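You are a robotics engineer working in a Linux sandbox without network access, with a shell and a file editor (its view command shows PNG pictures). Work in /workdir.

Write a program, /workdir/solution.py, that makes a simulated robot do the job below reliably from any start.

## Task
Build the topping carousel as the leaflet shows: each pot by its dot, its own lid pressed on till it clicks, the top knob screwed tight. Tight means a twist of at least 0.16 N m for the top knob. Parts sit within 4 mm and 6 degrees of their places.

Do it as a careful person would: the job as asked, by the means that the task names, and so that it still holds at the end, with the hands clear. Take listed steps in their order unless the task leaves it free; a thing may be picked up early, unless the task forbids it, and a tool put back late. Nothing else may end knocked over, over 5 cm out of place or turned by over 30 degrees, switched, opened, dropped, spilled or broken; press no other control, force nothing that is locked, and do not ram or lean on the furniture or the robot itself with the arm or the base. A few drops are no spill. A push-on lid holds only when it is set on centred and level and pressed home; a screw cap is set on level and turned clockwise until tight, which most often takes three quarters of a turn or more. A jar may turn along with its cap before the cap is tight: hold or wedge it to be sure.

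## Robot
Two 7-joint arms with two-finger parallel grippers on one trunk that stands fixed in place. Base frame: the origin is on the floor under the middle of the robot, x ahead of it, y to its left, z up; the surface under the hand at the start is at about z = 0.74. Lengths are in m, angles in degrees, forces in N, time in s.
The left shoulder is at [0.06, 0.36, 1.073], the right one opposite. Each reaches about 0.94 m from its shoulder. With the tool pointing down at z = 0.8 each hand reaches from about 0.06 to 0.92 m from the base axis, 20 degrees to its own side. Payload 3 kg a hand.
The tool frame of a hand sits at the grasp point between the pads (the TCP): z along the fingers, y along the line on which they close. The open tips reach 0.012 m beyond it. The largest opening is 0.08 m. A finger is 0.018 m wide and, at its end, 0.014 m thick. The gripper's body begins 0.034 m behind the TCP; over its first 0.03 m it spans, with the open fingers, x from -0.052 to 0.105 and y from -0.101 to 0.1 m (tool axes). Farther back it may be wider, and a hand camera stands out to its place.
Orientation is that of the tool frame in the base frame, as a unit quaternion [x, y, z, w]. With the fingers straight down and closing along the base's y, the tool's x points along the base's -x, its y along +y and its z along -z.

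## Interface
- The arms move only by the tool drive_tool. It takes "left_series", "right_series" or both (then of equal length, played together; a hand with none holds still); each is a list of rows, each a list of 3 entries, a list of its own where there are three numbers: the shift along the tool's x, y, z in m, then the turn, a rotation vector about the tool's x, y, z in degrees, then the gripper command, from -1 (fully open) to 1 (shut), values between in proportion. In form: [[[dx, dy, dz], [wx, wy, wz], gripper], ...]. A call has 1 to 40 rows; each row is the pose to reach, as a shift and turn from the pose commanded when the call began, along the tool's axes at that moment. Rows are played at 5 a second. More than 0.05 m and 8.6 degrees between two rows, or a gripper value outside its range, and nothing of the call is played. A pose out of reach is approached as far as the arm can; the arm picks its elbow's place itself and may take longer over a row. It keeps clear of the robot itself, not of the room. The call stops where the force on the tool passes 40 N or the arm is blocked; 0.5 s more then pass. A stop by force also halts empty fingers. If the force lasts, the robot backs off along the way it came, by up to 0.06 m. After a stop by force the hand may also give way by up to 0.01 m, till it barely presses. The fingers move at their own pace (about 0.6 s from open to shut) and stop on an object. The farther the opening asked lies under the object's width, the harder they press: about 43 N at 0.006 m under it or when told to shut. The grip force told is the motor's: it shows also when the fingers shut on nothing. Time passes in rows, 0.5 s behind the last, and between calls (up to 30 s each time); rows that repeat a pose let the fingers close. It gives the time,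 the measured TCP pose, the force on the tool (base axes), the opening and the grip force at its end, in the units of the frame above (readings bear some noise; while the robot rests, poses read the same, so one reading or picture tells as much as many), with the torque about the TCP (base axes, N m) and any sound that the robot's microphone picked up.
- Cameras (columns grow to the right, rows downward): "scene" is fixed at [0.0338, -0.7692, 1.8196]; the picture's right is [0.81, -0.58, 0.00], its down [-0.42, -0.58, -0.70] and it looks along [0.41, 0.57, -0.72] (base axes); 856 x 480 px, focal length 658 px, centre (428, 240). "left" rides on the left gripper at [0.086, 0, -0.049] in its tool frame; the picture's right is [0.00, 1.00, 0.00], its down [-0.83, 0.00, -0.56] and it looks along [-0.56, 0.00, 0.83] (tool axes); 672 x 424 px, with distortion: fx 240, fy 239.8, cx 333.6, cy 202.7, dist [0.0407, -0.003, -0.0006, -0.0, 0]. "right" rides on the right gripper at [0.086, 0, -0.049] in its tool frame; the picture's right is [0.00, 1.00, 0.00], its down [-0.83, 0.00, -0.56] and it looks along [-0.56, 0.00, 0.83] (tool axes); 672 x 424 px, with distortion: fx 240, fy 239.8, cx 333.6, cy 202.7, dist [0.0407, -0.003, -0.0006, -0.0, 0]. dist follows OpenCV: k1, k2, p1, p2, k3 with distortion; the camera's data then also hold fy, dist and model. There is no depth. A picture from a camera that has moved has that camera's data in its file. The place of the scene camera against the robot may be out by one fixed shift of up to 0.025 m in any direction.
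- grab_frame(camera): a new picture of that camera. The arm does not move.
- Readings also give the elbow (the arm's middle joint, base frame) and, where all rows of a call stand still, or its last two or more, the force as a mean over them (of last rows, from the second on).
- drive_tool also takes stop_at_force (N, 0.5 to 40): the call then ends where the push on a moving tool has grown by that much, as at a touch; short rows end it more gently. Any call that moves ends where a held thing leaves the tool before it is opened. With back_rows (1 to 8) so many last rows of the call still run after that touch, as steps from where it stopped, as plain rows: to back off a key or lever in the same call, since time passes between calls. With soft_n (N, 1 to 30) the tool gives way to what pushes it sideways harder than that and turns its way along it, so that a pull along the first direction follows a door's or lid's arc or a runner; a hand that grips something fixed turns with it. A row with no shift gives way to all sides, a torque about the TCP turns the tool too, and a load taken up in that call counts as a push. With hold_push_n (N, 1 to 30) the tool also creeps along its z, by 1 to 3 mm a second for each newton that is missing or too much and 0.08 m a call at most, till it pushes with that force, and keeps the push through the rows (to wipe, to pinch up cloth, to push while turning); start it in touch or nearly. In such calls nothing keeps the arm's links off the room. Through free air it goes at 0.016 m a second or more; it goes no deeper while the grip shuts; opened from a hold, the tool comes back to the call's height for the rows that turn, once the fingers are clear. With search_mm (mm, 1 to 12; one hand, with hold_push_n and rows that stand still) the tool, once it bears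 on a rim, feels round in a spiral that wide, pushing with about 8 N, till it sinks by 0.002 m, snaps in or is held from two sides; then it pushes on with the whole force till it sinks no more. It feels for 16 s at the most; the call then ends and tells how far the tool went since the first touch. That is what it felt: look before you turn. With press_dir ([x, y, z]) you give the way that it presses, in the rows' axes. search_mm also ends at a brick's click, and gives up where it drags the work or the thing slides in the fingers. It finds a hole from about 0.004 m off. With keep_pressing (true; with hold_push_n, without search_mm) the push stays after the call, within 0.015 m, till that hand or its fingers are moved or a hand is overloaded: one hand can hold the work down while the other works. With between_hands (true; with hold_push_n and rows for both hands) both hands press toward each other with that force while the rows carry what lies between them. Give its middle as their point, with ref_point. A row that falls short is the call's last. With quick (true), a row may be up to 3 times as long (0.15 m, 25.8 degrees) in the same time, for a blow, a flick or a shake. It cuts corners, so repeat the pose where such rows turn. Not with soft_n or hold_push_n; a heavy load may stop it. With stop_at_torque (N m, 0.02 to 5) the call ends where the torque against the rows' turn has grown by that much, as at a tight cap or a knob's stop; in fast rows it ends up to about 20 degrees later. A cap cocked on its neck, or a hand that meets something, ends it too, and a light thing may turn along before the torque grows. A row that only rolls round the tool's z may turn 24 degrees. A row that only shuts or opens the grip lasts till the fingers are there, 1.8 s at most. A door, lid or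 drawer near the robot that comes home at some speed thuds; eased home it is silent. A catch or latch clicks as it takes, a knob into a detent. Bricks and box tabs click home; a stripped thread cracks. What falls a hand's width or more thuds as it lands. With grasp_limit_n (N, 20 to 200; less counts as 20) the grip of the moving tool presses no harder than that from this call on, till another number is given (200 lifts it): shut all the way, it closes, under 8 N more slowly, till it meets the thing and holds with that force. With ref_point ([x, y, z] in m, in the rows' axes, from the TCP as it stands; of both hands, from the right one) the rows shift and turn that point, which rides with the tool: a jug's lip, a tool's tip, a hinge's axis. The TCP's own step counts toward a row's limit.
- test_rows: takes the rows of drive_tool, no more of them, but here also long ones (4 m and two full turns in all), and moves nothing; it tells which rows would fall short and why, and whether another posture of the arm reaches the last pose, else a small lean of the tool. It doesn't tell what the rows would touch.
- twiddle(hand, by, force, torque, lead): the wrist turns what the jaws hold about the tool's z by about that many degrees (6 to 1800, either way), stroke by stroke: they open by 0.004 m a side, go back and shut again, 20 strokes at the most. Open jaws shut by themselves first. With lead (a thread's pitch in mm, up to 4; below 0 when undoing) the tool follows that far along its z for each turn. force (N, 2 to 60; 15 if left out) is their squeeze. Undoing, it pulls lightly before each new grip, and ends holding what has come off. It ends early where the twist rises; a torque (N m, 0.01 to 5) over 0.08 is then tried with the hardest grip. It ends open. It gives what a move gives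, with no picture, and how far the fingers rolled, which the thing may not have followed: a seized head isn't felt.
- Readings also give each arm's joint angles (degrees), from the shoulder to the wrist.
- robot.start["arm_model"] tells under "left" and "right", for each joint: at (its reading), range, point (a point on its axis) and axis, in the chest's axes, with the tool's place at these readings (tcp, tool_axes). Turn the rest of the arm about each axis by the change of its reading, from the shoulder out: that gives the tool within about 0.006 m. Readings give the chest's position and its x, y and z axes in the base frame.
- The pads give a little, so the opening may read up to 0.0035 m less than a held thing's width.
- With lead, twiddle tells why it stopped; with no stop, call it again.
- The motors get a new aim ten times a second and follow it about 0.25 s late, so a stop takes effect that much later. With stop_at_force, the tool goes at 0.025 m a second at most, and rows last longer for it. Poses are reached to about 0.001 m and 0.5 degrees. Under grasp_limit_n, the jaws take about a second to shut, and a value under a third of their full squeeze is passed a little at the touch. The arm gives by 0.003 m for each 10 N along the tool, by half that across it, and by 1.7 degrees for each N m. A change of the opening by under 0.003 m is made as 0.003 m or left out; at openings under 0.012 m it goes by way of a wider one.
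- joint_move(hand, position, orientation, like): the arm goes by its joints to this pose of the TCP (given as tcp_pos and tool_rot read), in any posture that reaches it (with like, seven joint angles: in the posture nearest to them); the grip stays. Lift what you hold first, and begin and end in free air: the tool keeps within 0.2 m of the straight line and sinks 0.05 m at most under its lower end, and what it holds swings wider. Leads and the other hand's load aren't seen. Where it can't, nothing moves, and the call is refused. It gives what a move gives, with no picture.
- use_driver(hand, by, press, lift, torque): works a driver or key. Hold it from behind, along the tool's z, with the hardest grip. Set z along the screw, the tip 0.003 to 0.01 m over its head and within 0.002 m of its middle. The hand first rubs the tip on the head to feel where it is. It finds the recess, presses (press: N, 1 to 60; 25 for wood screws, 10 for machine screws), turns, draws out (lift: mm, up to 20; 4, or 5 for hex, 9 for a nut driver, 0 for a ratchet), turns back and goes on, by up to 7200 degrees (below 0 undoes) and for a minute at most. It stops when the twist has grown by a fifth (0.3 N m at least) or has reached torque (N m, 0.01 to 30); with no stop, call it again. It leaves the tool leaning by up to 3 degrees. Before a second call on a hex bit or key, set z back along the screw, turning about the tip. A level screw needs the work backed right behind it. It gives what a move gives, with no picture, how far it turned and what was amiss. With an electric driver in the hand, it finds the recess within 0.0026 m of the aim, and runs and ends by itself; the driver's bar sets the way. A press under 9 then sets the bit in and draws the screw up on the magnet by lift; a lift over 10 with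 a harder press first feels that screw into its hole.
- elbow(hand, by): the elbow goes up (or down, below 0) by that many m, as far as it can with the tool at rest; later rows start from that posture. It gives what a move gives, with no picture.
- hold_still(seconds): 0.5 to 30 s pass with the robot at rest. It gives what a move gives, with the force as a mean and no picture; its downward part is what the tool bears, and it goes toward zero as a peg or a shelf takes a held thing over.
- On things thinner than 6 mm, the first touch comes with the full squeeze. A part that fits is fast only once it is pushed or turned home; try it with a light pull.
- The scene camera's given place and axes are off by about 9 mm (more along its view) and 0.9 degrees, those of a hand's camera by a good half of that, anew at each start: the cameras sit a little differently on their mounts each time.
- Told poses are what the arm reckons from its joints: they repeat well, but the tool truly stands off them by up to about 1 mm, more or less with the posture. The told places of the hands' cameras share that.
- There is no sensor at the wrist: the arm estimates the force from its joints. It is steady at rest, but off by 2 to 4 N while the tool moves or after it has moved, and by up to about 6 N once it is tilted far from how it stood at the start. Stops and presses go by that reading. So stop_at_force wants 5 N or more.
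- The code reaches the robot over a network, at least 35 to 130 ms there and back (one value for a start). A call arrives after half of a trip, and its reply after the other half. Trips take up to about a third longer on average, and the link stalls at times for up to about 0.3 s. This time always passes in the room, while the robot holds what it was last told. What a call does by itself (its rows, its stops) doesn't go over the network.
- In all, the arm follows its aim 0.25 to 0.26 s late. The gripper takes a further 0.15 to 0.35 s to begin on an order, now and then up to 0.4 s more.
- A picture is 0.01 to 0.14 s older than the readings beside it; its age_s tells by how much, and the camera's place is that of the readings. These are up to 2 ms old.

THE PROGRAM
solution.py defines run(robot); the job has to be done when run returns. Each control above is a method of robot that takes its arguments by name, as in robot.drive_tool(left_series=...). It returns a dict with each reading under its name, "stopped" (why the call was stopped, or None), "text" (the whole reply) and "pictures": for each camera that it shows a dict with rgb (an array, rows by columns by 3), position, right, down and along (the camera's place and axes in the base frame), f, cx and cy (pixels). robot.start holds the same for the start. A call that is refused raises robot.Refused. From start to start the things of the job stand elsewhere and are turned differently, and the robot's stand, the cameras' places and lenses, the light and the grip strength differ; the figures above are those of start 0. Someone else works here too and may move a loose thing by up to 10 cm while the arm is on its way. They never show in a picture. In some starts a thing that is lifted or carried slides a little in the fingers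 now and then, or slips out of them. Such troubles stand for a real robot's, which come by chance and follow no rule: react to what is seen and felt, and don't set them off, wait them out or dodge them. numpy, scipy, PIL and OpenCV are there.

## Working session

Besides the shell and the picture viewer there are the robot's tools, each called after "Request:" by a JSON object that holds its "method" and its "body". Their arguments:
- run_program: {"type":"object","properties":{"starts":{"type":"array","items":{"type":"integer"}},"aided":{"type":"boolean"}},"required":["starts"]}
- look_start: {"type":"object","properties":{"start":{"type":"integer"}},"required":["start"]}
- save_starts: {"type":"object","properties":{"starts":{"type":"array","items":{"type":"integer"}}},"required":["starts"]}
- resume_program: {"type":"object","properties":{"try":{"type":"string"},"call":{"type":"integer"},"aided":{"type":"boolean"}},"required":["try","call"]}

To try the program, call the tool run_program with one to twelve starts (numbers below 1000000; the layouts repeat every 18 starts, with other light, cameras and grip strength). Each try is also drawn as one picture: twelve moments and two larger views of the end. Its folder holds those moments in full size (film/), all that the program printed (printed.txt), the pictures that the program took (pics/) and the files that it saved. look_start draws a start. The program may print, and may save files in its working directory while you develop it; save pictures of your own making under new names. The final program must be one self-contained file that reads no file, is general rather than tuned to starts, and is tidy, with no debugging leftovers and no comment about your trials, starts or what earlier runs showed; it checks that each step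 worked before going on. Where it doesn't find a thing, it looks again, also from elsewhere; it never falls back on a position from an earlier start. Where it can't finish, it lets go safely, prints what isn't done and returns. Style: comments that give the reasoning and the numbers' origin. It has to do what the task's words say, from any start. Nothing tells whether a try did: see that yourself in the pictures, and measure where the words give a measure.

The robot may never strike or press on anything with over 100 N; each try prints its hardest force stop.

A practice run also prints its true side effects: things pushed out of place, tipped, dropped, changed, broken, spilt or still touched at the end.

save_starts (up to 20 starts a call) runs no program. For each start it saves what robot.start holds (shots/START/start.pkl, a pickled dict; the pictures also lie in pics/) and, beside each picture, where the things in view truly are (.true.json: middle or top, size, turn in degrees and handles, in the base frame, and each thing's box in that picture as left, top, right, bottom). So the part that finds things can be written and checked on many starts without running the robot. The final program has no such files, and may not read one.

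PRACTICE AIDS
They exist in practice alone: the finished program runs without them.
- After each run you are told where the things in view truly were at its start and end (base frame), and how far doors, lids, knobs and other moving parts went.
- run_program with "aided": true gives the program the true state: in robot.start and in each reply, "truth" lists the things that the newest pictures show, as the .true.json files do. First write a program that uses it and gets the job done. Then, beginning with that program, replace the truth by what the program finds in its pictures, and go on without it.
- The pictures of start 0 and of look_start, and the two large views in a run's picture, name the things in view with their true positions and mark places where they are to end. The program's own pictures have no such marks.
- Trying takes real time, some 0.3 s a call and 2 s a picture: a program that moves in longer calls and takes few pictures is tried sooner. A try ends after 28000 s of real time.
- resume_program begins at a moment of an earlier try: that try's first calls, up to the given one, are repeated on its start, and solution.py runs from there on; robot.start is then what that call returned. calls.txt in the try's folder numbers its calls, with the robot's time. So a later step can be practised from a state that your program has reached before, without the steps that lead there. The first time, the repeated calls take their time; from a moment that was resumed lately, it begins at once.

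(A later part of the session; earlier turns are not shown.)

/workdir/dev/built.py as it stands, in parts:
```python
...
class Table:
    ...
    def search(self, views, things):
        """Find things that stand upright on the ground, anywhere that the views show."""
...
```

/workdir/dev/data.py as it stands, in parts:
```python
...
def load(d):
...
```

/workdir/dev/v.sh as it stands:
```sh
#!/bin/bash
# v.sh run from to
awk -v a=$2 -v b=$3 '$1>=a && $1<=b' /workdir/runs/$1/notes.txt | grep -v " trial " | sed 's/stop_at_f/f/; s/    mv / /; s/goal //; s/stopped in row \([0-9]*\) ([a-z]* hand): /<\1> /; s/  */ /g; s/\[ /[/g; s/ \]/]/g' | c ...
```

Request:
{"method": "run_program", "body": {"starts": [7,1,3,13,0,8]}}

```text
start 7: the program ran to its end; ended at 1131 s after 395 calls; force stops 0; side effects: none; picture: runs/021_start7/film.png
truly, at the start (base frame, m): marble foot middle [0.599, 0.333, 0.829], turned 15.0 degrees; bearing ring middle [0.563, 0.881, 0.746], turned -6.0 degrees; turntable middle [0.606, 0.608, 0.764], turned -90.0 degrees; salsa pot middle [0.597, 0.061, 0.765], turned -91.0 degrees; sour cream pot middle [0.68, 0.142, 0.765], turned -91.0 degrees; guacamole pot middle [0.5, 0.155, 0.765], turned -76.0 degrees; cheese dip pot middle [0.679, 0.06, 0.765], turned -91.0 degrees; pickled onion pot middle [0.598, 0.143, 0.765], turned -91.0 degrees; sweet corn pot middle [0.515, 0.062, 0.765], turned -91.0 degrees; spacer column middle [0.369, 0.796, 0.77], turned -62.0 degrees; bottle tier middle [0.773, 0.59, 0.759], turned -90.0 degrees; red sauce bottle middle [0.776, 0.121, 0.789], turned 117.0 degrees; green sauce bottle middle [0.776, 0.229, 0.785], turned 135.0 degrees; red lid middle [0.513, -0.102, 0.751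], turned -91.0 degrees; white lid middle [0.596, -0.021, 0.751], turned -91.0 degrees; green lid middle [0.763, -0.186, 0.747], turned 154.0 degrees
truly, at the end (base frame, m): turntable middle [0.599, 0.333, 0.796], turned -92.0 degrees; salsa pot middle [0.597, 0.246, 0.802], turned -92.0 degrees; sour cream pot middle [0.672, 0.288, 0.802], turned -151.0 degrees; guacamole pot middle [0.674, 0.374, 0.802], turned -75.0 degrees; pickled onion pot middle [0.525, 0.378, 0.802], turned -81.0 degrees; sweet corn pot middle [0.523, 0.292, 0.802], turned -93.0 degrees; bottle tier middle [0.599, 0.333, 0.89], turned -88.0 degrees; red sauce bottle middle [0.596, 0.386, 0.925], turned 118.0 degrees; green sauce bottle middle [0.601, 0.278, 0.925], turned 136.0 degrees; red lid middle [0.597, 0.246, 0.82], turned -60.0 degrees; white lid middle [0.672, 0.288, 0.82], turned -89.0 degrees; green lid middle [0.674, 0.374, 0.82], turned 156.0 degrees; orange lid middle [0.6, 0.419, 0.82], turned -52.0 degrees; purple lid middle [0.525, 0.378, 0.82], turned -89.0 degrees; yellow lid middle [0.523, 0.292, 0.82], turned 164.0 degrees; top knob middle [0.599, 0.333, 0.921], turned -177.0 degrees
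white pot: it slipped out of the fingers
The carousel is built.

start 1: the program ran to its end; ended at 1124 s after 436 calls; force stops 0; side effects: none; picture: runs/021_start1/film.png
truly, at the start (base frame, m): marble foot middle [0.68, 0.301, 0.829], turned -93.0 degrees; bearing ring middle [0.658, 0.799, 0.746], turned 100.0 degrees; turntable middle [0.656, 0.558, 0.764], turned -90.0 degrees; salsa pot middle [0.653, 0.006, 0.765], turned -90.0 degrees; sour cream pot middle [0.735, 0.088, 0.765], turned -90.0 degrees; guacamole pot middle [0.571, 0.088, 0.765], turned -90.0 degrees; cheese dip pot middle [0.735, 0.006, 0.765], turned -90.0 degrees; pickled onion pot middle [0.642, 0.089, 0.765], turned -168.0 degrees; sweet corn pot middle [0.571, 0.006, 0.765], turned -90.0 degrees; spacer column middle [0.842, 0.796, 0.77], turned 137.0 degrees; bottle tier middle [0.823, 0.54, 0.759], turned -90.0 degrees; red sauce bottle middle [0.805, 0.065, 0.789], turned 134.0 degrees; green sauce bottle middle [0.618, -0.256, 0.785], turned 40.0 degrees; red lid middle [0.571, -0.158, 0.751], turned -90.0 degrees; white lid middle [0.653, -0.076, 0.751], turned -90.0 degrees; green lid middle [0.794, -0.251, 0.747], turned 154.0 degrees
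truly, at the end (base frame, m): turntable middle [0.68, 0.301, 0.796], turned -91.0 degrees; salsa pot middle [0.679, 0.215, 0.802], turned -81.0 degrees; sour cream pot middle [0.754, 0.257, 0.802], turned -20.0 degrees; guacamole pot middle [0.756, 0.344, 0.802], turned -92.0 degrees; cheese dip pot middle [0.681, 0.388, 0.802], turned 138.0 degrees; pickled onion pot middle [0.606, 0.345, 0.802], turned -175.0 degrees; sweet corn pot middle [0.604, 0.259, 0.802], turned -16.0 degrees; spacer column middle [0.68, 0.301, 0.846], turned -132.0 degrees; bottle tier middle [0.68, 0.301, 0.89], turned -93.0 degrees; red sauce bottle middle [0.682, 0.354, 0.925], turned 44.0 degrees; green sauce bottle middle [0.677, 0.246, 0.925], turned 99.0 degrees; red lid middle [0.679, 0.215, 0.82], turned -89.0 degrees; white lid middle [0.754, 0.257, 0.82], turned -90.0 degrees; green lid middle [0.756, 0.344, 0.82], turned 153.0 degrees; orange lid middle [0.681, 0.388, 0.82], turned -139.0 degrees; purple lid middle [0.606, 0.345, 0.82], turned -82.0 degrees
yellow pot: it did not go into its seat
white pot: something has been moved
The carousel is built.

start 3: the program ran to its end; ended at 994 s after 360 calls; force stops 0; side effects: none; picture: runs/021_start3/film.png
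truly, at the start (base frame, m): marble foot middle [0.622, 0.141, 0.829], turned -159.0 degrees; bearing ring middle [0.546, 0.661, 0.746], turned -24.0 degrees; turntable middle [0.606, 0.408, 0.764], turned -90.0 degrees; salsa pot middle [0.603, -0.144, 0.765], turned -90.0 degrees; sour cream pot middle [0.685, -0.046, 0.765], turned -27.0 degrees; guacamole pot middle [0.405, -0.107, 0.761], turned 116.0 degrees; cheese dip pot middle [0.685, -0.144, 0.765], turned -90.0 degrees; pickled onion pot middle [0.595, -0.053, 0.765], turned -107.0 degrees; sweet corn pot middle [0.521, -0.144, 0.765], turned -90.0 degrees; spacer column middle [0.397, 0.276, 0.77], turned 85.0 degrees; bottle tier middle [0.773, 0.39, 0.759], turned -90.0 degrees; red sauce bottle middle [0.779, -0.328, 0.789], turned -128.0 degrees; green sauce bottle middle [0.89, 0.042, 0.785], turned -79.0 degrees; red lid middle [0.521, -0.308, 0.751], turned -90.0 degrees; white lid middle [0.603, -0.226, 0.751], turned -90.0 degrees; green lid middle [0.685, -0.308, 0.751], turned -90.0 degrees
truly, at the end (base frame, m): marble foot middle [0.622, 0.14, 0.829], turned -159.0 degrees; turntable middle [0.622, 0.141, 0.796], turned -93.0 degrees; salsa pot middle [0.618, 0.055, 0.802], turned -93.0 degrees; sour cream pot middle [0.695, 0.095, 0.802], turned 10.0 degrees; guacamole pot middle [0.699, 0.18, 0.802], turned 113.0 degrees; pickled onion pot middle [0.55, 0.187, 0.802], turned -110.0 degrees; sweet corn pot middle [0.546, 0.101, 0.802], turned -33.0 degrees; spacer column middle [0.622, 0.14, 0.846], turned 86.0 degrees; bottle tier middle [0.623, 0.141, 0.89], turned -96.0 degrees; red sauce bottle middle [0.63, 0.194, 0.925], turned -127.0 degrees; green sauce bottle middle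 [0.617, 0.086, 0.925], turned -120.0 degrees; red lid middle [0.618, 0.055, 0.82], turned -109.0 degrees; white lid middle [0.695, 0.095, 0.82], turned -88.0 degrees; green lid middle [0.699, 0.18, 0.82], turned -18.0 degrees; orange lid middle [0.626, 0.227, 0.82], turned -50.0 degrees; purple lid middle [0.55, 0.187, 0.82], turned -89.0 degrees
white pot: something has been moved
The carousel is built.

start 13: the program ran to its end; ended at 1130 s after 407 calls; force stops 0; side effects: none; picture: runs/021_start13/film.png
truly, at the start (base frame, m): marble foot middle [0.657, 0.184, 0.829], turned -70.0 degrees; bearing ring middle [0.816, 0.598, 0.75], turned -90.0 degrees; turntable middle [0.656, 0.458, 0.764], turned -90.0 degrees; salsa pot middle [0.653, -0.094, 0.765], turned -90.0 degrees; sour cream pot middle [0.746, 0.004, 0.765], turned -117.0 degrees; guacamole pot middle [0.382, 0.069, 0.761], turned -45.0 degrees; cheese dip pot middle [0.735, -0.094, 0.765], turned -90.0 degrees; pickled onion pot middle [0.653, -0.012, 0.765], turned -90.0 degrees; sweet corn pot middle [0.571, -0.094, 0.765], turned -90.0 degrees; spacer column middle [0.413, 0.531, 0.77], turned -12.0 degrees; bottle tier middle [0.823, 0.44, 0.759], turned -90.0 degrees; red sauce bottle middle [0.572, -0.027, 0.789], turned -161.0 degrees; green sauce bottle middle [0.811, -0.07, 0.789], turned 123.0 degrees; red lid middle [0.438, -0.359, 0.747], turned 178.0 degrees; white lid middle [0.653, -0.176, 0.751], turned -90.0 degrees; green lid middle [0.809, -0.248, 0.751], turned -90.0 degrees
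truly, at the end (base frame, m): turntable middle [0.657, 0.184, 0.796], turned -98.0 degrees; sour cream pot middle [0.725, 0.132, 0.802], turned -124.0 degrees; guacamole pot middle [0.737, 0.217, 0.802], turned -51.0 degrees; pickled onion pot middle [0.589, 0.237, 0.802], turned -177.0 degrees; sweet corn pot middle [0.577, 0.152, 0.802], turned -27.0 degrees; bottle tier middle [0.657, 0.184, 0.89], turned -97.0 degrees; red sauce bottle middle [0.663, 0.236, 0.925], turned -161.0 degrees; green sauce bottle middle [0.65, 0.129, 0.925], turned 124.0 degrees; red lid middle [0.646, 0.099, 0.82], turned -136.0 degrees; white lid middle [0.725, 0.132, 0.82], turned -9.0 degrees; green lid middle [0.737, 0.217, 0.82], turned -89.0 degrees; orange lid middle [0.668, 0.27, 0.82], turned -169.0 degrees; purple lid middle [0.589, 0.237, 0.82], turned -135.0 degrees; yellow lid middle [0.577, 0.152, 0.82], turned -106.0 degrees; top knob middle [0.657, 0.184, 0.921], turned -28.0 degrees
orange lid: it did not click
red lid: it slipped out of the fingers
knob: it slipped out of the fingers
The carousel is built.

start 0: the program ran to its end; ended at 1240 s after 487 calls; force stops 0; side effects: none; picture: runs/021_start0/film.png
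truly, at the start (base frame, m): marble foot middle [0.622, 0.129, 0.829], turned 70.0 degrees; bearing ring middle [0.766, 0.548, 0.75], turned -90.0 degrees; turntable middle [0.606, 0.408, 0.764], turned -90.0 degrees; salsa pot middle [0.603, -0.144, 0.765], turned -90.0 degrees; sour cream pot middle [0.747, -0.064, 0.765], turned 23.0 degrees; guacamole pot middle [0.521, -0.062, 0.765], turned -90.0 degrees; cheese dip pot middle [0.685, -0.144, 0.765], turned -90.0 degrees; pickled onion pot middle [0.602, -0.049, 0.765], turned 31.0 degrees; sweet corn pot middle [0.521, -0.144, 0.765], turned -90.0 degrees; spacer column middle [0.406, 0.632, 0.77], turned -39.0 degrees; bottle tier middle [0.773, 0.39, 0.759], turned -90.0 degrees; red sauce bottle middle [0.833, 0.039, 0.785], turned -138.0 degrees; green sauce bottle middle [0.934, -0.163, 0.785], turned -77.0 degrees; red lid middle [0.589, -0.446, 0.747], turned -128.0 degrees; white lid middle [0.603, -0.226, 0.751], turned -90.0 degrees; green lid middle [0.738, -0.401, 0.747], turned -67.0 degrees
truly, at the end (base frame, m): marble foot middle [0.622, 0.129, 0.829], turned 70.0 degrees; turntable middle [0.623, 0.13, 0.796], turned -98.0 degrees; sour cream pot middle [0.691, 0.077, 0.802], turned 15.0 degrees; guacamole pot middle [0.702, 0.162, 0.802], turned -71.0 degrees; pickled onion pot middle [0.554, 0.184, 0.802], turned 104.0 degrees; sweet corn pot middle [0.542, 0.098, 0.802], turned -35.0 degrees; bottle tier middle [0.623, 0.13, 0.89], turned -97.0 degrees; red sauce bottle middle [0.629, 0.183, 0.925], turned -158.0 degrees; green sauce bottle middle [0.616, 0.075, 0.925], turned -17.0 degrees; red lid middle [0.611, 0.044, 0.82], turned -128.0 degrees; white lid middle [0.691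, 0.077, 0.82], turned -89.0 degrees; green lid middle [0.702, 0.162, 0.82], turned 5.0 degrees; orange lid middle [0.635, 0.215, 0.82], turned -50.0 degrees; purple lid middle [0.554, 0.184, 0.82], turned -142.0 degrees; yellow lid middle [0.542, 0.098, 0.82], turned -166.0 degrees; top knob middle [0.622, 0.129, 0.921], turned -81.0 degrees
ring: something has been moved
ring: a pose was out of reach
green pot: it slipped out of the fingers
yellow lid: it did not go into its seat
purple lid: it did not go into its seat
The carousel is built.

start 8: the program ran to its end; ended at 1115 s after 408 calls; force stops 0; side effects: none; picture: runs/021_start8/film.png
truly, at the start (base frame, m): marble foot middle [0.682, 0.302, 0.829], turned -89.0 degrees; bearing ring middle [0.644, 0.838, 0.746], turned -174.0 degrees; turntable middle [0.656, 0.558, 0.764], turned -90.0 degrees; salsa pot middle [0.653, 0.006, 0.765], turned -90.0 degrees; sour cream pot middle [0.746, 0.103, 0.765], turned -143.0 degrees; guacamole pot middle [0.408, 0.163, 0.761], turned 165.0 degrees; cheese dip pot middle [0.735, 0.006, 0.765], turned -90.0 degrees; pickled onion pot middle [0.653, 0.088, 0.765], turned -90.0 degrees; sweet corn pot middle [0.571, 0.006, 0.765], turned -90.0 degrees; spacer column middle [0.468, 0.695, 0.77], turned -168.0 degrees; bottle tier middle [0.823, 0.54, 0.759], turned -90.0 degrees; red sauce bottle middle [0.53, 0.275, 0.785], turned -27.0 degrees; green sauce bottle middle [0.913, 0.203, 0.785], turned 117.0 degrees; red lid middle [0.59, -0.297, 0.747], turned -50.0 degrees; white lid middle [0.653, -0.076, 0.751], turned -90.0 degrees; green lid middle [0.735, -0.158, 0.751], turned -90.0 degrees
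truly, at the end (base frame, m): marble foot middle [0.682, 0.302, 0.829], turned -89.0 degrees; turntable middle [0.682, 0.303, 0.796], turned -93.0 degrees; salsa pot middle [0.678, 0.217, 0.802], turned -103.0 degrees; sour cream pot middle [0.756, 0.256, 0.802], turned -138.0 degrees; guacamole pot middle [0.759, 0.342, 0.802], turned 163.0 degrees; cheese dip pot middle [0.686, 0.388, 0.802], turned -65.0 degrees; pickled onion pot middle [0.609, 0.349, 0.802], turned -125.0 degrees; sweet corn pot middle [0.605, 0.264, 0.802], turned -95.0 degrees; spacer column middle [0.683, 0.303, 0.846], turned -169.0 degrees; bottle tier middle [0.683, 0.303, 0.89], turned -94.0 degrees; red sauce bottle middle [0.686, 0.356, 0.925], turned -57.0 degrees; green sauce bottle middle [0.679, 0.248, 0.925], turned 137.0 degrees; red lid middle [0.678, 0.217, 0.82], turned -49.0 degrees; white lid middle [0.756, 0.256, 0.82], turned -90.0 degrees; green lid middle [0.759, 0.342, 0.82], turned -90.0 degrees; orange lid middle [0.686, 0.388, 0.82], turned -57.0 degrees
purple pot: it slipped out of the fingers
purple pot: it does not lie in the fingers as it should
orange lid: it slipped out of the fingers
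knob: it slipped out of the fingers
The carousel is built.
```

```bash
cd /workdir; for s in 0 1 13 8 7 3; do echo "-- $s"; grep "TROUBLE\|twiddle\|cpu" runs/021_start$s/notes.txt | cut -c1-110; done; grep -h "seat " runs/021_start0/notes.txt | cut -c1-150
```

```text
-- 0
 40   95.3 TROUBLE ring something has been moved
 51  131.9 TROUBLE ring a pose was out of reach
133  314.9 TROUBLE green pot it slipped out of the fingers
223  491.9 TROUBLE yellow lid it did not go into its seat
296  638.1 TROUBLE purple lid it did not go into its seat
449 1039.3 twiddle [0.6219 0.1297 0.9296] 720 None None
450 1094.3 twiddle [0.6223 0.1301 0.9285] 720 None None
451 1157.8 twiddle [0.6215 0.1302 0.9268] 676 the twist at the wrist rose to the torque asked for None
487 1240.3 cpu 92.64
-- 1
102  213.2 TROUBLE yellow pot it did not go into its seat
174  358.0 TROUBLE white pot something has been moved
404  946.9 twiddle [0.6804 0.3013 0.9299] 720 None None
405  999.9 twiddle [0.68   0.3011 0.9268] 720 None None
406 1060.6 twiddle [0.6802 0.3004 0.9259] 677 the twist at the wrist rose to the torque asked for None
436 1124.0 cpu 93
-- 13
196  451.1 TROUBLE orange lid it did not click
274  638.8 TROUBLE red lid it slipped out of the fingers
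337  793.7 TROUBLE knob it slipped out of the fingers
371  934.4 twiddle [0.6567 0.1842 0.9285] 720 None None
372  988.0 twiddle [0.6566 0.1839 0.9258] 720 None None
373 1042.0 twiddle [0.656  0.1837 0.9241] 720 None None
374 1055.1 twiddle [0.6559 0.1836 0.9243] 2 the twist at the wrist rose to the torque asked for None
407 1129.7 cpu 98.99
-- 8
 87  195.5 TROUBLE purple pot it slipped out of the fingers
105  246.5 TROUBLE purple pot it does not lie in the fingers as it should
220  490.6 TROUBLE orange lid it slipped out of the fingers
341  780.3 TROUBLE knob it slipped out of the fingers
374  932.2 twiddle [0.6827 0.3027 0.9292] 720 None None
375  986.0 twiddle [0.6827 0.3029 0.9261] 720 None None
376 1039.6 twiddle [0.6827 0.3023 0.9241] 720 None None
377 1053.3 twiddle [0.6829 0.303  0.9244] 2 the twist at the wrist rose to the torque asked for None
408 1114.7 cpu 105
-- 7
127  298.2 TROUBLE white pot it slipped out of the fingers
361  940.3 twiddle [0.5988 0.3317 0.9303] 720 None None
362  996.1 twiddle [0.5983 0.3315 0.9272] 720 None None
363 1051.2 twiddle [0.5987 0.3321 0.9249] 720 None None
364 1065.5 twiddle [0.599  0.3321 0.9252] 2 the twist at the wrist rose to the torque asked for None
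395 1130.9 cpu 112.3
-- 3
128  282.6 TROUBLE white pot something has been moved
314  767.0 twiddle [0.6225 0.1408 0.9281] 720 None None
315  820.5 twiddle [0.6228 0.141  0.9247] 720 None None
316  873.9 twiddle [0.6227 0.1408 0.9233] 720 None None
317  887.1 twiddle [0.6234 0.1417 0.9234] 2 the twist at the wrist rose to the torque asked for None
360  993.9 cpu 81.05
 19   33.6 seat right [-0.3385  3.257   5.3129] [ 0.3644 -0.1729 -0.7987] [0.51 0.65 0.73 0.7  0.62 0.61 0.66]
 36   69.7 seat left [-2.7306 -0.4419 -8.1127] [-0.604   0.2319 -0.4395] [0.84 0.84 0.82 0.8  0.86 0.79 0.87]
 36   69.7 seat left [-2.642  -0.1274 -8.5227] [-0.5762  0.2138 -0.5008]
 36   69.7 seat right [1.2981 2.8919 3.172 ] [ 0.3686 -0.3735 -0.6776]
```

View /workdir/start0/pics/000_scene.png

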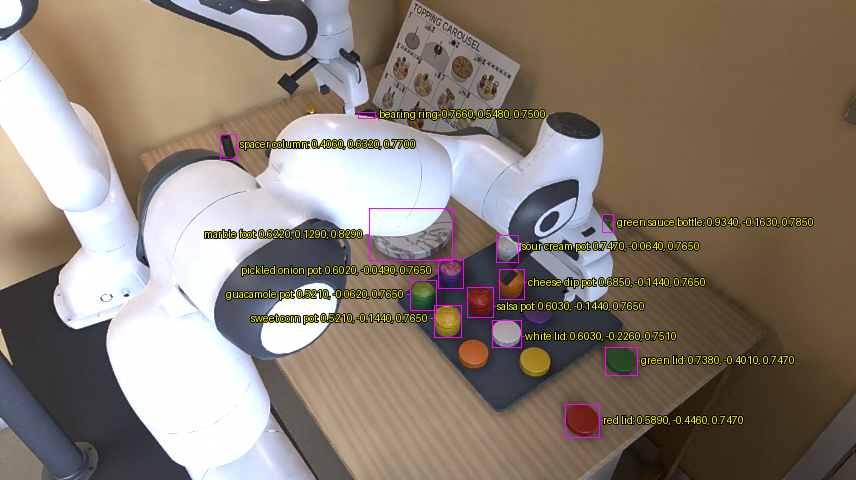

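```bash
cd /workdir; dev/v.sh 021_start0 44 52 260 | grep -v route; echo; dev/v.sh 021_start0 188 200 150| grep -v route; echo ...; dev/v.sh 021_start0 224 246 150 | grep -v "route\| l \[\| r \["
```

```text
 44 104.5 l [0.7221 0.5061 1.0077] 45/-10 err [0.3 -0.5 0.1] F [-0.6 -0.4 0.5] w 0.08 j [-15 32 1 81 4 76 30] 
 46 109.0 l [0.7385 0.575 1.0119] -45/-15 err [0.2 -0.1 -0.1] F [-0.8 -1. 0.4] w 0.08 j [-21 39 11 70 -20 81 -53] 
 48 113.5 l [0.7927 0.5734 1.0119] -135/-15 err [0.3 -0. -0.1] F [-1.3 -1.6 -0.1] w 0.08 j [-34 38 25 80 -28 55 -136] 
 49 113.5 found ring [0.7041 0.5457 0.7441] -1.347e-16 0.3156
 49 113.5 fallen ring [0.7041 0.5457 0.7441] [0. -0. 1.] tilt 0 m 0.240
 49 113.5 SEATED ring [81.7 418.6 -19.9] tilt 0.0 turn 0.0
 49 113.5 ===== ring 
 49 113.5 grip ring (0.49, 'left', 80.0, -40.0, 0.0, 80.0)
 50 131.1 l [0.7212 0.551 0.8764] 11/-32 err [-2.3 -0.2 -0.5] F [-0.2 -2.9 0.2] w 0.0679 j [-10 75 -19 25 14 112 -8] 
 51 131.9 l [0.7041 0.5457 0.8369] 80/-40 err [15.1 4.7 39.1] F [-0.1 -2.5 0.2] w 0.0679 j [-10 74 -19 27 14 112 -9] left hand out of reach, approached as far as the arm can: row 1 (row 1: the arm is stretched; short by 0.003 m and 6.0 degrees)
 51 131.9 TROUBLE ring a pose was out of reach
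 52 133.1 l [0.7192 0.5504 0.876] 11/-31 err [-0.3 0.1 0.6] F [-1.1 -2.1 0.2] w 0.08 j [-10 73 -18 28 13 111 -8] 

188 436.5 confirm turntable [0.6235 0.1287 0.776] [-0.3 0.1 -0.] yaw 90.2 tilt 0.0 e 0.66 c 0.88
188 436.5 dots [4. 0. 0. 0. 0. 0.]
188 436.5 confirm red pot [0.6238 0.0426 0.7807] [0.1 0.8 0.2] yaw 0.4 tilt 1.7 e 0.65 c 0.90
188 436.5 SEATED red pot [0.1 0.8 0.2] tilt 1.7 turn 0.0
188 436.5 ===== yellow lid 
188 436.5 grip yellow lid (0.52, 'right', 50.0, 0.0, 0.0, 40.0)
189 440.4 r [0.6037 -0.3105 0.835] 50/0 err [0.7 -0. -0.2] F [2.1 0. 0.2] w 0.0703 j [2 22 4 128 -3 30 -43] 
190 440.4 confirm yellow lid [0.6029 -0.3089 0.7439] [-0.8 1.6 -0.1] yaw 0.0 tilt 0.0 e 0.78 c 0.88
191 443.5 r [0.6029 -0.3089 0.781] 50/-0 err [0.7 0.2 0.2] F [-0.1 -0.5 -0.9] w 0.0703 j [2 30 3 126 -4 24 -42] f=7 
192 443.5 confirm yellow lid [0.6027 -0.3088 0.7443] [-0.2 0.1 0.3] yaw 0.0 tilt 0.0 e 0.74 c 0.88
193 445.6 r [0.6027 -0.3088 0.7603] 50/-0 err [1. -0. 0.2] F [0.3 -0.4 0.4] w 0.0703 j [2 33 3 126 -4 22 -42] f=7 
194 447.4 r [0.6029 -0.3088 0.7604] 50/-0 err [0.8 -0. 0.] F [0.3 -0.4 0.3] w 0.0544 j [2 33 3 126 -4 22 -42] 
195 453.6 r [0.5496 0.0853 0.8746] 40/0 err [-0.1 -0.3 0.1] F [-0.1 -0.6 -0.4] w 0.0541 j [38 33 4 102 -3 45 4] 
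196 453.6 in hand yellow lid [0.1 0.1 0.3] lean 1.1 e 0.62
196 453.6 confirm turntable [0.6234 0.1295 0.776] [-0.1 0.7 -0.] yaw 90.3 tilt 0.0 e 0.58 c 0.75
196 453.6 dots [0. 0. 0. 1. 0. 0.]
196 453.6 confirm yellow pot [0.5483 0.0853 0.7804] [-0.9 -0.3 -0.1] yaw 60.4 tilt 0.0 e 0.65 c 0.89
197 455.8 r [0.5487 0.0854 0.8471] 40/0 err [0.1 0.1 0.7] F [0.1 0.1 -1.2] w 0.0541 j [39 36 4 102 -4 42 5] f=7 
198 458.5 r [0.5487 0.0855 0.8244] 40/0 err [0.3 -0.2 12.2] F [1.6 0.6 -0.8] w 0.0541 j [39 37 4 101 -4 42 5] f=6 <11> touch
199 459.5 r [0.5487 0.0855 0.8416] 40/0 err [0.2 0. 0.2] F [1.2 -0.1 -1.1] w 0.0541 j [39 37 4 101 -4 42 5] 
200 460.5 r [0.55 0.0866 0.8431] 40/0 err [-0. 0.2 0.1] F [0.5 -1.3 -1.2] w 0.0541 j [39 37 4 101 -4 42 5] 
...
229 505.0 confirm yellow lid [0.6038 -0.3106 0.7439] [0.1 -1.1 -0.1] yaw -0.1 tilt 0.0 e 0.78 c 0.88
231 508.4 ===== foot find
231 508.4 find foot
238 525.6 confirm turntable [0.6219 0.129 0.776] [-1.5 -0.5 -0.] yaw 89.6 tilt 0.0 e 0.64 c 0.91
238 525.6 dots [16.8 0. 0. 0. 0. 0.]
238 525.6 ===== yellow lid 
238 525.6 grip yellow lid (0.48, 'right', 100.0, 0.0, 0.0, 30.0)
241 539.6 straighten left [-22.5, -49.9, 0.2, 149.4, 0.2, 80.4, -22.3]
243 545.1 confirm yellow lid [0.6042 -0.3103 0.7437] [0.4 0.4 -0.3] yaw -0.1 tilt 0.0 e 0.76 c 0.88
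245 548.2 confirm yellow lid [0.6045 -0.3104 0.7441] [0.3 -0.1 0.1] yaw -0.1 tilt 0.0 e 0.72 c 0.88
```

```bash
cd /workdir; dev/v.sh 021_start1 68 80 150| grep -v route; echo ...;  dev/v.sh 021_start1 103 125 150 | grep -v "route\| l \[\| r \["; echo;  dev/v.sh 021_start13 188 197 170| grep -v route; dev/v.sh 021_start13 198 222 150 | grep -v "route\| l \[\| r \["
```

```text
 68 166.5 l [0.5707 0.0051 0.853] 40/0 err [-0.1 -0. -0.8] F [-2.9 0.7 -0.2] w 0.0658 j [26 30 9 111 -8 39 80] 
 69 166.5 confirm yellow pot [0.5714 0.0068 0.7431] [0.7 1.7 -0.9] yaw 0.0 tilt 0.0 e 0.80 c 0.90
 70 169.2 l [0.5714 0.0068 0.809] 40/0 err [0.1 0.1 -0.2] F [-2.5 2.7 0.1] w 0.0658 j [26 35 8 110 -9 35 80] f=7 
 71 169.2 confirm yellow pot [0.5708 0.0064 0.7453] [-0.6 -0.4 1.3] yaw 0.0 tilt 0.0 e 0.69 c 0.92
 72 171.4 l [0.5708 0.0064 0.7793] 40/0 err [0. 0.2 -0.1] F [-3. 0.4 0.8] w 0.0658 j [27 39 8 110 -9 32 81] f=7 
 73 173.0 l [0.5708 0.0064 0.7793] 40/0 err [0. 0.2 -0.1] F [-3. 0.7 1.1] w 0.0504 j [27 39 8 110 -9 32 81] 
 74 178.2 l [0.6042 0.2577 0.8589] 40/0 err [-0.4 0.1 -0.5] F [-2.4 0. -2.1] w 0.0465 j [3 20 7 127 -4 33 54] 
 75 178.2 in hand yellow pot [-3.8 0.6 -1.5] lean 0.2 e 0.22
 75 178.2 confirm turntable [0.6793 0.3011 0.776] [-0.1 -0. -0.] yaw 90.0 tilt 0.0 e 0.73 c 0.83
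 75 178.2 dots [1. 0. 0. 0. 0. 0.]
 76 180.4 l [0.6074 0.2596 0.8335] 40/0 err [-0.7 0.5 -0.4] F [-3.2 2.5 -0.3] w 0.0465 j [4 24 6 126 -5 30 54] f=7 
 77 182.3 l [0.6073 0.2597 0.812] 40/0 err [0.4 0. 17.6] F [-3.1 1.1 -0.8] w 0.0465 j [4 24 6 126 -5 30 54] f=6 <6> touch
 78 183.3 l [0.6073 0.2597 0.8346] 40/0 err [0.2 0.1 -0.1] F [-2.7 0.2 -1.2] w 0.0465 j [4 24 6 126 -5 31 54] 
 79 184.5 l [0.6088 0.2608 0.8295] 40/0 err [-0. -0.2 1.2] F [-4.1 1.1 1.5] w 0.0465 j [4 24 6 126 -5 30 54] 
 80 185.9 l [0.6088 0.2607 0.812] 40/0 err [-0.3 0.1 17.6] F [-2.8 1.6 0.7] w 0.0464 j [4 24 6 126 -6 30 54] f=6 <4> touch
...
108 224.6 confirm yellow pot [0.5681 0.0031 0.7432] [1.4 -1.2 -0.8] yaw 0.4 tilt 0.0 e 0.81 c 0.91
110 227.8 ===== foot find
110 227.8 find foot
117 241.0 confirm turntable [0.6804 0.3013 0.776] [1.1 0.3 -0.] yaw 92.7 tilt 0.0 e 0.78 c 0.96
117 241.0 dots [16. 0. 0. 0. 0. 0.]
117 241.0 ===== yellow pot 
117 241.0 grip yellow pot (0.68, 'left', -50.0, 0.0, 0.0, 20.0)
119 247.0 confirm yellow pot [0.568 0.0022 0.7435] [-0.1 -0.9 -0.5] yaw 0.4 tilt 0.0 e 0.71 c 0.93
121 249.8 confirm yellow pot [0.568 0.0024 0.7435] [0.1 0.2 -0.5] yaw 0.4 tilt 0.0 e 0.68 c 0.93
125 259.0 in hand yellow pot [-0.2 0.2 -0.1] lean 1.1 e 0.57
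125 259.0 confirm turntable [0.6803 0.3015 0.776] [-0.2 0.2 0.] yaw 92.7 tilt 0.0 e 0.78 c 0.90
125 259.0 dots [1. 0. 0. 0. 0. 0.]

188 435.6 l [0.6625 0.2692 0.8737] -100/0 err [1. -0.1 -0.5] F [1.9 -0.2 -2.3] w 0.0552 j [-5 27 14 114 -9 40 -85] 
189 435.6 in hand orange lid [-0.7 -0.2 0.4] lean 1.1 e 0.54
189 435.6 confirm turntable [0.6564 0.1834 0.776] [-1. 0.2 -0.] yaw 86.8 tilt 0.0 e 0.59 c 0.78
189 435.6 dots [0.8 0. 0. 0.1 0. 0.]
189 435.6 confirm orange pot [0.6616 0.2686 0.7802] [0.1 -0.7 -0.3] yaw -122.7 tilt 0.0 e 0.64 c 0.88
190 437.8 l [0.6617 0.2681 0.846] -100/0 err [1.8 -0.3 -0.7] F [-0.1 -0.7 -1.5] w 0.0552 j [-4 30 13 114 -10 38 -85] f=7 
191 440.2 l [0.662 0.268 0.8233] -100/0 err [1. 1. 12.] F [0.9 -1.2 -1.8] w 0.0552 j [-4 31 13 114 -11 37 -84] f=6 <9> touch
192 441.2 l [0.662 0.268 0.8403] -100/0 err [1.1 -0.2 0.3] F [-0.5 -2.2 -2.2] w 0.0552 j [-4 30 13 114 -11 37 -84] 
193 442.1 l [0.6614 0.2663 0.842] -100/0 err [1. -0.4 1.] F [0.8 -0.2 -1.5] w 0.0552 j [-4 30 13 114 -11 37 -84] 
194 444.9 l [0.6615 0.2663 0.8233] -100/0 err [1.4 -0.5 8.9] F [1.1 0.2 1.3] w 0.0552 j [-4 31 13 114 -11 36 -84] f=6 <11> touch
195 448.6 l [0.6615 0.2663 0.8113] -100/0 err [2.3 -0.3 20.] F [2.3 0.1 4.3] w 0.0552 j [-4 31 13 114 -11 35 -84] f=22 <16> touch
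196 451.1 l [0.6615 0.2663 0.8113] -100/0 err [1.8 0.6 19.8] F [1.4 -1.5 2.1] w 0.0552 j [-4 31 13 114 -11 36 -84] f=12 <10> touch
196 451.1 TROUBLE orange lid it did not click
197 452.3 l [0.6615 0.2663 0.873] -100/0 err [0.2 -0.1 -1.9] F [-1. 0.9 -3.9] w 0.0552 j [-5 27 14 114 -10 40 -85] 
202 466.3 confirm orange lid [0.5636 -0.1726 0.743] [-5.2 1.8 -1.] yaw -0.5 tilt 0.0 e 0.72 c 0.81
204 469.8 ===== foot find
204 469.8 find foot
211 486.1 confirm turntable [0.6562 0.1832 0.776] [-0.2 -0.2 -0.] yaw 85.2 tilt 0.0 e 0.66 c 0.90
211 486.1 dots [18. 0. 0. 0. 0. 0.]
211 486.1 ===== orange lid 
211 486.1 grip orange lid (0.69, 'left', -20.0, 0.0, 0.0, -100.0)
213 493.4 confirm orange lid [0.5651 -0.1726 0.7428] [1.5 0. -1.2] yaw -0.5 tilt 0.0 e 0.75 c 0.88
215 496.5 confirm orange lid [0.5649 -0.1724 0.7438] [-0.2 0.2 -0.2] yaw -0.5 tilt 0.0 e 0.69 c 0.88
219 508.9 in hand orange lid [-0.7 -0.3 -1.6] lean 1.6 e 0.54
219 508.9 confirm turntable [0.6563 0.1832 0.776] [0.1 0. 0.] yaw 85.3 tilt 0.0 e 0.55 c 0.82
219 508.9 dots [0. 0. 0. 0. 0. 0.]
219 508.9 confirm orange pot [0.6623 0.269 0.7802] [-1.4 0.7 0.] yaw -124.2 tilt 0.0 e 0.65 c 0.89
```

```bash
cd /workdir; cat > dev/lids.py <<'EOF'
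import re,sys,glob
for d in sorted(sum([glob.glob('/workdir/runs/'+p) for p in sys.argv[2:]],[])):
    cur=None
    for l in open(d+'/notes.txt'):
        m=re.search(r'in hand (\w+ %s) \[(.*?)\] lean (\S+) e (\S+)'%sys.argv[1],l)
        if m: cur=[d[-10:],l[:4],m[1],'['+' '.join(m[2].split())+']',m[3],m[4]]; first=True
        elif cur and 'mv' in l and 'stop_at_f' in l:
            g=re.search(r'mv (\w) goal \[(.*?)\] (\S+) err \[(.*?)\]',l); z=float(g[2].split()[2])*1000+float(g[4].split()[2])
            f=re.search(r'stop_at_f=(\d+)',l)[1]
            if f=='7': cur+= [g[1],g[3],'|']
            else: cur.append('%s%.1f%s'%('' if f=='6' else 'P',z-800,'*' if 'snap' in l else ''))
        elif cur and ('SEATED' in l or 'TROUBLE' in l):
            print(' '.join(cur), 'T' if 'TROUBLE' in l else ''); cur=None
EOF
python3 dev/lids.py lid '021_*' 019_start5
```

```text
019_start5 158  yellow lid [-0.7 0.1 0.5] 0.1 0.45 l 20/-0 | 27.9 P24.9* 
019_start5 172  purple lid [-1.7 0.3 0.8] 1.2 0.48 l -40/0 | 33.1 35.3 28.5 P25.4* 
019_start5 192  orange lid [-1. 0.5 1.3] 1.3 0.51 l -100/0 | 27.7 P24.5* 
019_start5 206  green lid [-0.4 -0.2 0.6] 0.7 0.39 l -180/0 | 27.0 P24.8* 
019_start5 223  white lid [0.4 0.4 -0.3] -0.8 0.49 l -80/-0 | 28.6 P25.8* 
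019_start5 237  red lid [-0.7 0. 1.] -0.2 0.48 l 60/-0 | 27.7 P24.2* 
021_start0 196  yellow lid [0.1 0.1 0.3] 1.1 0.62 r 40/0 | 36.6 37.6 38.9 37.7 39.4 37.0 40.8 39.9 39.8 T
021_start0 249  yellow lid [0.6 -0.1 1.1] 1.0 0.56 r 30/0 | 34.5 36.1 30.6 P27.2* 
021_start0 269  purple lid [1. 0.3 -0.5] -0.2 0.43 r -40/-0 | 37.0 35.5 39.5 38.2 39.0 36.0 39.3 39.4 38.9 T
021_start0 323  purple lid [1.6 0. 0.2] 1.1 0.48 r -40/-0 | 36.3 37.7 30.3 P26.8* 
021_start0 346  orange lid [0.2 -0.3 -0.2] 0.9 0.47 l -110/0 | 30.2 P27.2* 
021_start0 362  green lid [-1.1 -0.3 0.8] 1.3 0.42 r 200/-15 | 39.2 31.9 P27.9* 
021_start0 380  white lid [2.3 -1.2 -0.7] -0.4 0.43 r 140/-0 | 30.4 P26.7* 
021_start0 394  red lid [-0.9 0.1 -0.3] 0.4 0.53 r 80/-0 | 35.5 37.1 29.1 P26.7* 
021_start1 219  yellow lid [-1. 0.1 1.] 1.9 0.60 l 20/0 | 37.8 33.6 32.2 P27.1* 
021_start1 239  purple lid [0.3 0.5 0.3] -0.1 0.49 l -30/15 | 30.7 P27.8* 
021_start1 253  orange lid [0.2 -0.1 0.1] 0.8 0.48 l -90/0 | 29.3 P26.4* 
021_start1 283  green lid [-1. -0.6 0.2] 1.3 0.45 l -150/-0 | 29.5 P26.1* 
021_start1 297  white lid [-1.3 0. 0.6] 1.6 0.47 l -80/-0 | 29.1 P26.1* 
021_start1 324  red lid [-0.7 -0.3 -0.3] 0.4 0.59 l 60/-0 | 29.5 P26.0* 
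21_start13 158  yellow lid [0.5 -0.6 0.3] 1.5 0.56 r 40/-0 | 31.4 P29.3* 
21_start13 172  purple lid [1. -0.7 -0.2] 0.7 0.42 r -40/0 | 27.1 P24.1* 
21_start13 189  orange lid [-0.7 -0.2 0.4] 1.1 0.54 l -100/0 | 35.3 32.2 P31.3 P31.1 T
21_start13 219  orange lid [-0.7 -0.3 -1.6] 1.6 0.54 l -100/-0 | 31.5 P28.2* 
21_start13 247  green lid [-0.6 -0.2 -0.7] 0.3 0.49 l -160/-0 | 28.7 P24.5* 
21_start13 261  white lid [-0.2 -0.2 -0.4] 1.1 0.46 l -100/-15 | 31.0 P28.3* 
21_start13 292  red lid [-1.9 -0.8 -0.1] 0.4 0.55 r 70/-0 | 30.2 P27.3* 
021_start3 172  yellow lid [-0. 0.5 0.2] 0.1 0.47 r 30/0 | 30.7 P27.8* 
021_start3 186  purple lid [-1.1 -0.4 0.6] 1.9 0.47 r -40/-0 | 29.9 P26.6* 
021_start3 202  orange lid [-1.3 0.2 -0.4] 1.2 0.48 l -100/15 | 38.1 32.9 P28.9* 
021_start3 222  green lid [0.5 -0.3 0.1] 1.4 0.46 r 200/-15 | 31.9 P27.9* 
021_start3 236  white lid [-2. 0.8 0.9] 2.1 0.47 r 140/2 | 29.7 P25.6* 
021_start3 265  red lid [-0.6 0.6 -1.3] 0.0 0.51 l 40/0 | 29.9 P25.8* 
021_start7 191  yellow lid [-0.5 -0.4 -0.9] 0.0 0.46 r 30/0 | 29.8 P27.4* 
021_start7 207  purple lid [0.6 -0.3 -0.1] 0.1 0.38 l -40/0 | 29.9 P25.1* 
021_start7 221  orange lid [-2.8 -0.1 0.9] -1.2 0.44 l -100/15 | 30.8 P28.6* 
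021_start7 251  green lid [-1.3 -0.2 0.3] 1.4 0.43 l -160/0 | 29.8 P26.6* 
021_start7 265  white lid [0.2 0.2 1.] 2.0 0.53 l -90/2 | 29.1 P23.7* 
021_start7 293  red lid [-0.4 0.8 0.3] 0.4 0.45 l 60/0 | 29.2 P24.3* 
021_start8 188  yellow lid [-0.5 -0.3 -0.1] 1.4 0.58 r 30/15 | 30.2 P27.8* 
021_start8 204  purple lid [1.3 -0.2 -0.5] 0.1 0.46 l -40/15 | 32.4 P27.7* 
021_start8 237  orange lid [-0.7 -0.1 -0.3] 0.7 0.46 l -100/-0 | 29.7 P26.5* 
021_start8 266  green lid [-1.3 0.3 0.4] 1.4 0.41 l -160/0 | 29.7 P26.1* 
021_start8 280  white lid [1.3 -0.3 -0.9] -1.3 0.39 l -80/0 | 28.4 P25.9* 
021_start8 295  red lid [1. -1.2 -1.1] -0.4 0.44 r 50/15 | 31.0 P27.5* 
```

```bash
cd /workdir/dev; cat data.py; python3 - <<'EOF'
import pickle
s,c=pickle.load(open('/workdir/runs/015_start5/calls.pkl','rb'))
t=[r['truth'] for n,k,r in c if n=='grab_frame'][60]
print(len(t)); print(t[:3])
EOF
```

```text
"""Views of the aided runs with calibrated cameras and the true poses."""
from lib import *
def load(d):
    R=Replay(d); built._NOTES.clear(); built._CALLS.clear()
    cache=d+'/cams.pkl'
    if os.path.exists(cache): cams=pickle.load(open(cache,'rb'))
    else:
        job=built.Job(built._Recorder(R)); job.survey(); cams={a.side:a.camera.__dict__ for a in job.arms}; pickle.dump(cams,open(cache,'wb'))
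    C={}
    for s,dd in cams.items():
        C[s]=Camera.__new__(Camera); C[s].__dict__.update(dd)
    out=[]; w={'left':0.08,'right':0.08}
    for i,(n,kw,r) in enumerate(R.calls):
        for s in w: w[s]=r.get(s+'_width',w[s])
        if n=='grab_frame' and 'truth' in r: out.append((i,kw['camera'],w[kw['camera']],r['truth']))
    return R,C,out
def things_of(tr):
    T=Table(); res=[]
    for t in tr:
        n=NAMES.get(t['name'],t['name'])
        n={'top knob':'knob','brass knob':'knob'}.get(n,n)
        try: th=T[n]
        except StopIteration: print('?',n); continue
        th.pos=np.array([*t['centre'][:2],t['foot_top_z'][0]]); th.rot=about_z(t['yaw']); th.true_tilt=t['tilt']; th.size=t['size']; res.append(th)
    return T,res
16
[{'name': 'marble foot', 'centre': [0.613, 0.324, 0.829], 'size': [0.19, 0.19, 0.179], 'yaw': 160.0, 'tilt': 0, 'foot_top_z': [0.74, 0.919]}, {'name': 'bearing ring', 'centre': [0.614, 0.324, 0.77], 'size': [0.054, 0.054, 0.012], 'yaw': 89.0, 'tilt': 0, 'foot_top_z': [0.764, 0.776]}, {'name': 'turntable', 'centre': [0.613, 0.324, 0.796], 'size': [0.24, 0.24, 0.04], 'yaw': -93.0, 'tilt': 0, 'foot_top_z': [0.776, 0.816]}]
```

```bash
cd /workdir; for s in 7 3 1 0; do echo "-- $s"; awk '/===== tier/{p=1} p' runs/021_start$s/notes.txt | grep "confirm tier\|confirm turntable\|in hand\|SEATED\|=====" | cut -c1-110 | sed 's/\[0\.[0-9 .]*\] //' | awk '{k=$3 $4} k=="confirmturntable"{if(t++%2)next} {print}' | head -24; done
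```

```text
-- 7
315  770.1 ===== tier 
317  775.0 confirm tier [0.2 0.6 0.8] yaw 89.9 tilt 0.0 e 0.75 c 0.88
319  778.2 confirm tier [ 0.1 -0.1  0.2] yaw 90.1 tilt 0.0 e 0.68 c 0.88
323  787.4 in hand tier [-1.4  0.2  0.2] lean -0.3 e 0.36
323  787.4 confirm turntable [-0.   0.6 -0. ] yaw 88.2 tilt 0.0 e 0.56 c 0.91
330  800.0 confirm tier [ 0.2 -0.1 -0.1] yaw 91.6 tilt 0.0 e 0.68 c 0.87
330  800.0 SEATED tier [ 0.2 -0.1 -0.1] tilt 0.0 turn -3.4
330  800.0 ===== knob 
343  843.1 ===== knob find
350  857.3 SEATED knob [-217.3  243.  -166. ] tilt 0.0 turn 0.0
350  857.3 ===== knob 
358  879.9 in hand knob [ 0.8  0.3 -1.4] lean 1.4 e 0.53
358  879.9 confirm turntable [-0.6 -0.4 -0. ] yaw 88.2 tilt 0.0 e 0.54 c 0.84
358  879.9 confirm tier [ 0.3 -0.2 -0.5] yaw 91.7 tilt 0.0 e 0.63 c 0.87
366 1066.9 SEATED knob [-0.7 -0.1  1.2] tilt 0.0 turn 0.0
366 1066.9 confirm tier [-0.4 -0.3 -0.3] yaw 91.6 tilt 0.0 e 0.71 c 0.82
366 1066.9 SEATED tier [ 0.1 -0.6 -0.8] tilt 0.0 turn -3.5
366 1066.9 ===== green bottle 
375 1087.2 in hand green bottle lean -2.4 e 0.50
375 1087.2 confirm turntable [ 0.   0.8 -0. ] yaw 88.7 tilt 0.0 e 0.53 c 0.88
375 1087.2 confirm tier [0.2 0.  0.6] yaw 91.7 tilt 0.0 e 0.63 c 0.73
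380 1096.3 SEATED green bottle [-0.2 -1.8  0.3] tilt 1.6 turn 0.0
380 1096.3 ===== red bottle 
389 1117.0 in hand red bottle [ 0.9 -0.1  0.4] lean -0.9 e 0.51
-- 3
286  655.0 ===== tier 
290  665.2 confirm tier [ 0.3  0.4 -0.3] yaw 90.1 tilt 0.0 e 0.77 c 0.88
292  668.3 confirm tier [-0.2  0.3 -0.3] yaw 90.1 tilt 0.0 e 0.69 c 0.87
296  677.5 in hand tier [ 0.6  0.5 -0.2] lean -0.4 e 0.62
296  677.5 confirm turntable [ 0.4 -0.2 -0. ] yaw 87.6 tilt 0.0 e 0.56 c 0.91
303  689.6 confirm tier [-0.1 -0.2 -0.8] yaw 83.9 tilt 0.0 e 0.67 c 0.87
303  689.6 SEATED tier [-0.1 -0.2 -0.8] tilt 0.0 turn 3.5
303  689.6 ===== knob 
311  709.3 in hand knob [ 1.4 -0.  -1.7] lean 1.3 e 0.42
311  709.3 confirm turntable [-0.4  0.3 -0. ] yaw 87.3 tilt 0.0 e 0.49 c 0.79
311  709.3 confirm tier [ 0.1 -1.  -1.5] yaw 83.8 tilt 0.0 e 0.56 c 0.83
319  888.4 SEATED knob tilt 0.0 turn 0.0
319  888.4 confirm tier [-0.1  0.2 -0.1] yaw 83.6 tilt 0.0 e 0.71 c 0.76
319  888.4 SEATED tier [-0.1 -0.9 -1.6] tilt 0.0 turn 4.0
319  888.4 ===== green bottle 
330  920.3 ===== green bottle 
340  948.0 in hand green bottle lean -1.4 e 0.55
340  948.0 confirm turntable [-1.3 -2.1 -0. ] yaw 87.6 tilt 0.0 e 0.51 c 0.86
340  948.0 confirm tier [0.2 1.1 0.3] yaw 83.7 tilt 0.0 e 0.52 c 0.00
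345  956.4 SEATED green bottle [ 0.5 -1.5  2. ] tilt 2.5 turn 0.0
345  956.4 ===== red bottle 
353  976.9 in hand red bottle [ 1.5 -0.1  1.2] lean -2.1 e 0.65
353  976.9 confirm turntable [-1.3  0.3 -0. ] yaw 87.5 tilt 0.0 e 0.57 c 0.81
353  976.9 confirm tier [1.1 0.  0.3] yaw 82.4 tilt 0.0 e 0.49 c 0.83
-- 1
364  813.2 ===== tier 
366  817.4 confirm tier [-0.   0.4 -0.1] yaw 90.0 tilt 0.0 e 0.81 c 0.88
368  820.6 confirm tier [-0.1 -0.   0. ] yaw 90.1 tilt 0.0 e 0.71 c 0.88
372  829.0 in hand tier [ 0.7  0.3 -0.3] lean -0.0 e 0.60
372  829.0 confirm turntable [-0.2  0.2 -0. ] yaw 89.3 tilt 0.0 e 0.60 c 0.93
379  841.3 confirm tier [-0.2 -0.1 -0.5] yaw 88.6 tilt 0.0 e 0.71 c 0.87
379  841.3 SEATED tier [-0.2 -0.1 -0.5] tilt 0.0 turn 0.7
379  841.3 ===== knob 
391  871.4 ===== knob 
401  898.7 in hand knob [ 1.4 -0.3 -1.4] lean 0.9 e 0.50
401  898.7 confirm turntable [ 0.3  0.3 -0. ] yaw 89.7 tilt 0.0 e 0.58 c 0.85
401  898.7 confirm tier [ 0.2 -0.1 -0.6] yaw 88.4 tilt 0.0 e 0.65 c 0.87
408 1062.0 SEATED knob [-0.1  0.2  1.5] tilt 0.0 turn 0.0
408 1062.0 confirm tier [ 0.3 -0.4 -0.4] yaw 88.4 tilt 0.0 e 0.69 c 0.82
408 1062.0 SEATED tier [ 0.2 -0.5 -1. ] tilt 0.0 turn 0.7
408 1062.0 ===== green bottle 
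416 1082.1 in hand green bottle lean -2.7 e 0.61
416 1082.1 confirm turntable [-0.1 -0.1 -0. ] yaw 89.5 tilt 0.0 e 0.53 c 0.82
416 1082.1 confirm tier [-0.5  0.2  0.5] yaw 88.5 tilt 0.0 e 0.62 c 0.78
421 1091.0 SEATED green bottle [-1.6 -0.9  2. ] tilt 3.0 turn 0.0
421 1091.0 ===== red bottle 
429 1108.9 in hand red bottle [ 0.6 -0.4 -1. ] lean -1.9 e 0.57
429 1108.9 confirm turntable [ 0.4 -0.  -0. ] yaw 89.4 tilt 0.0 e 0.54 c 0.66
429 1108.9 confirm tier [ 0.1 -1.6  1.1] yaw 87.5 tilt 0.0 e 0.48 c 0.11
-- 0
423  931.1 ===== tier 
425  934.9 confirm tier [ 0.6 -0.4 -0.5] yaw 90.1 tilt 0.0 e 0.80 c 0.88
427  938.0 confirm tier [ 0.2  0.3 -0.2] yaw 90.1 tilt 0.0 e 0.72 c 0.88
431  946.7 in hand tier [ 0.4 -0.6  0.1] lean -1.0 e 0.58
431  946.7 confirm turntable [-0.4 -0.  -0. ] yaw 82.2 tilt 0.0 e 0.52 c 0.89
438  959.4 confirm tier [-0.8 -0.3 -0.7] yaw 83.3 tilt 0.0 e 0.69 c 0.74
438  959.4 SEATED tier [-0.8 -0.3 -0.7] tilt 0.0 turn -1.4
438  959.4 ===== knob 
446  980.0 in hand knob [ 1.2  0.1 -0.8] lean 0.6 e 0.43
446  980.0 confirm turntable [-0.4  0.1 -0. ] yaw 82.2 tilt 0.0 e 0.53 c 0.71
446  980.0 confirm tier [-0.1 -0.5 -1.2] yaw 83.5 tilt 0.0 e 0.64 c 0.62
453 1159.3 SEATED knob [ 1.6  0.1 -0. ] tilt 0.0 turn 0.0
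453 1159.3 confirm tier [0.1 0.5 0.7] yaw 83.3 tilt 0.0 e 0.72 c 0.82
453 1159.3 SEATED tier [-0.7 -0.4 -0.5] tilt 0.0 turn -1.4
453 1159.3 ===== green bottle 
462 1183.1 in hand green bottle [ 3.3 -0.7  0.4] lean -1.6 e 0.62
462 1183.1 confirm turntable [ 1.4 -2.9 -0. ] yaw 82.2 tilt 0.0 e 0.41 c 0.67
462 1183.1 confirm tier [-0.5  1.  -0.8] yaw 83.2 tilt 0.0 e 0.68 c 0.62
470 1196.7 SEATED green bottle [ 1.1 -0.9 -0.4] tilt 0.6 turn 0.0
470 1196.7 ===== red bottle 
480 1225.3 in hand red bottle [2.1 0.2 0.1] lean -1.5 e 0.59
480 1225.3 confirm turntable [-0.5  4.7 -0. ] yaw 81.8 tilt 0.0 e 0.44 c 0.58
480 1225.3 confirm tier [ 1.1 -3.1  0.6] yaw 82.9 tilt 0.0 e 0.51 c 0.04
485 1234.4 SEATED red bottle tilt 1.8 turn 0.0
```

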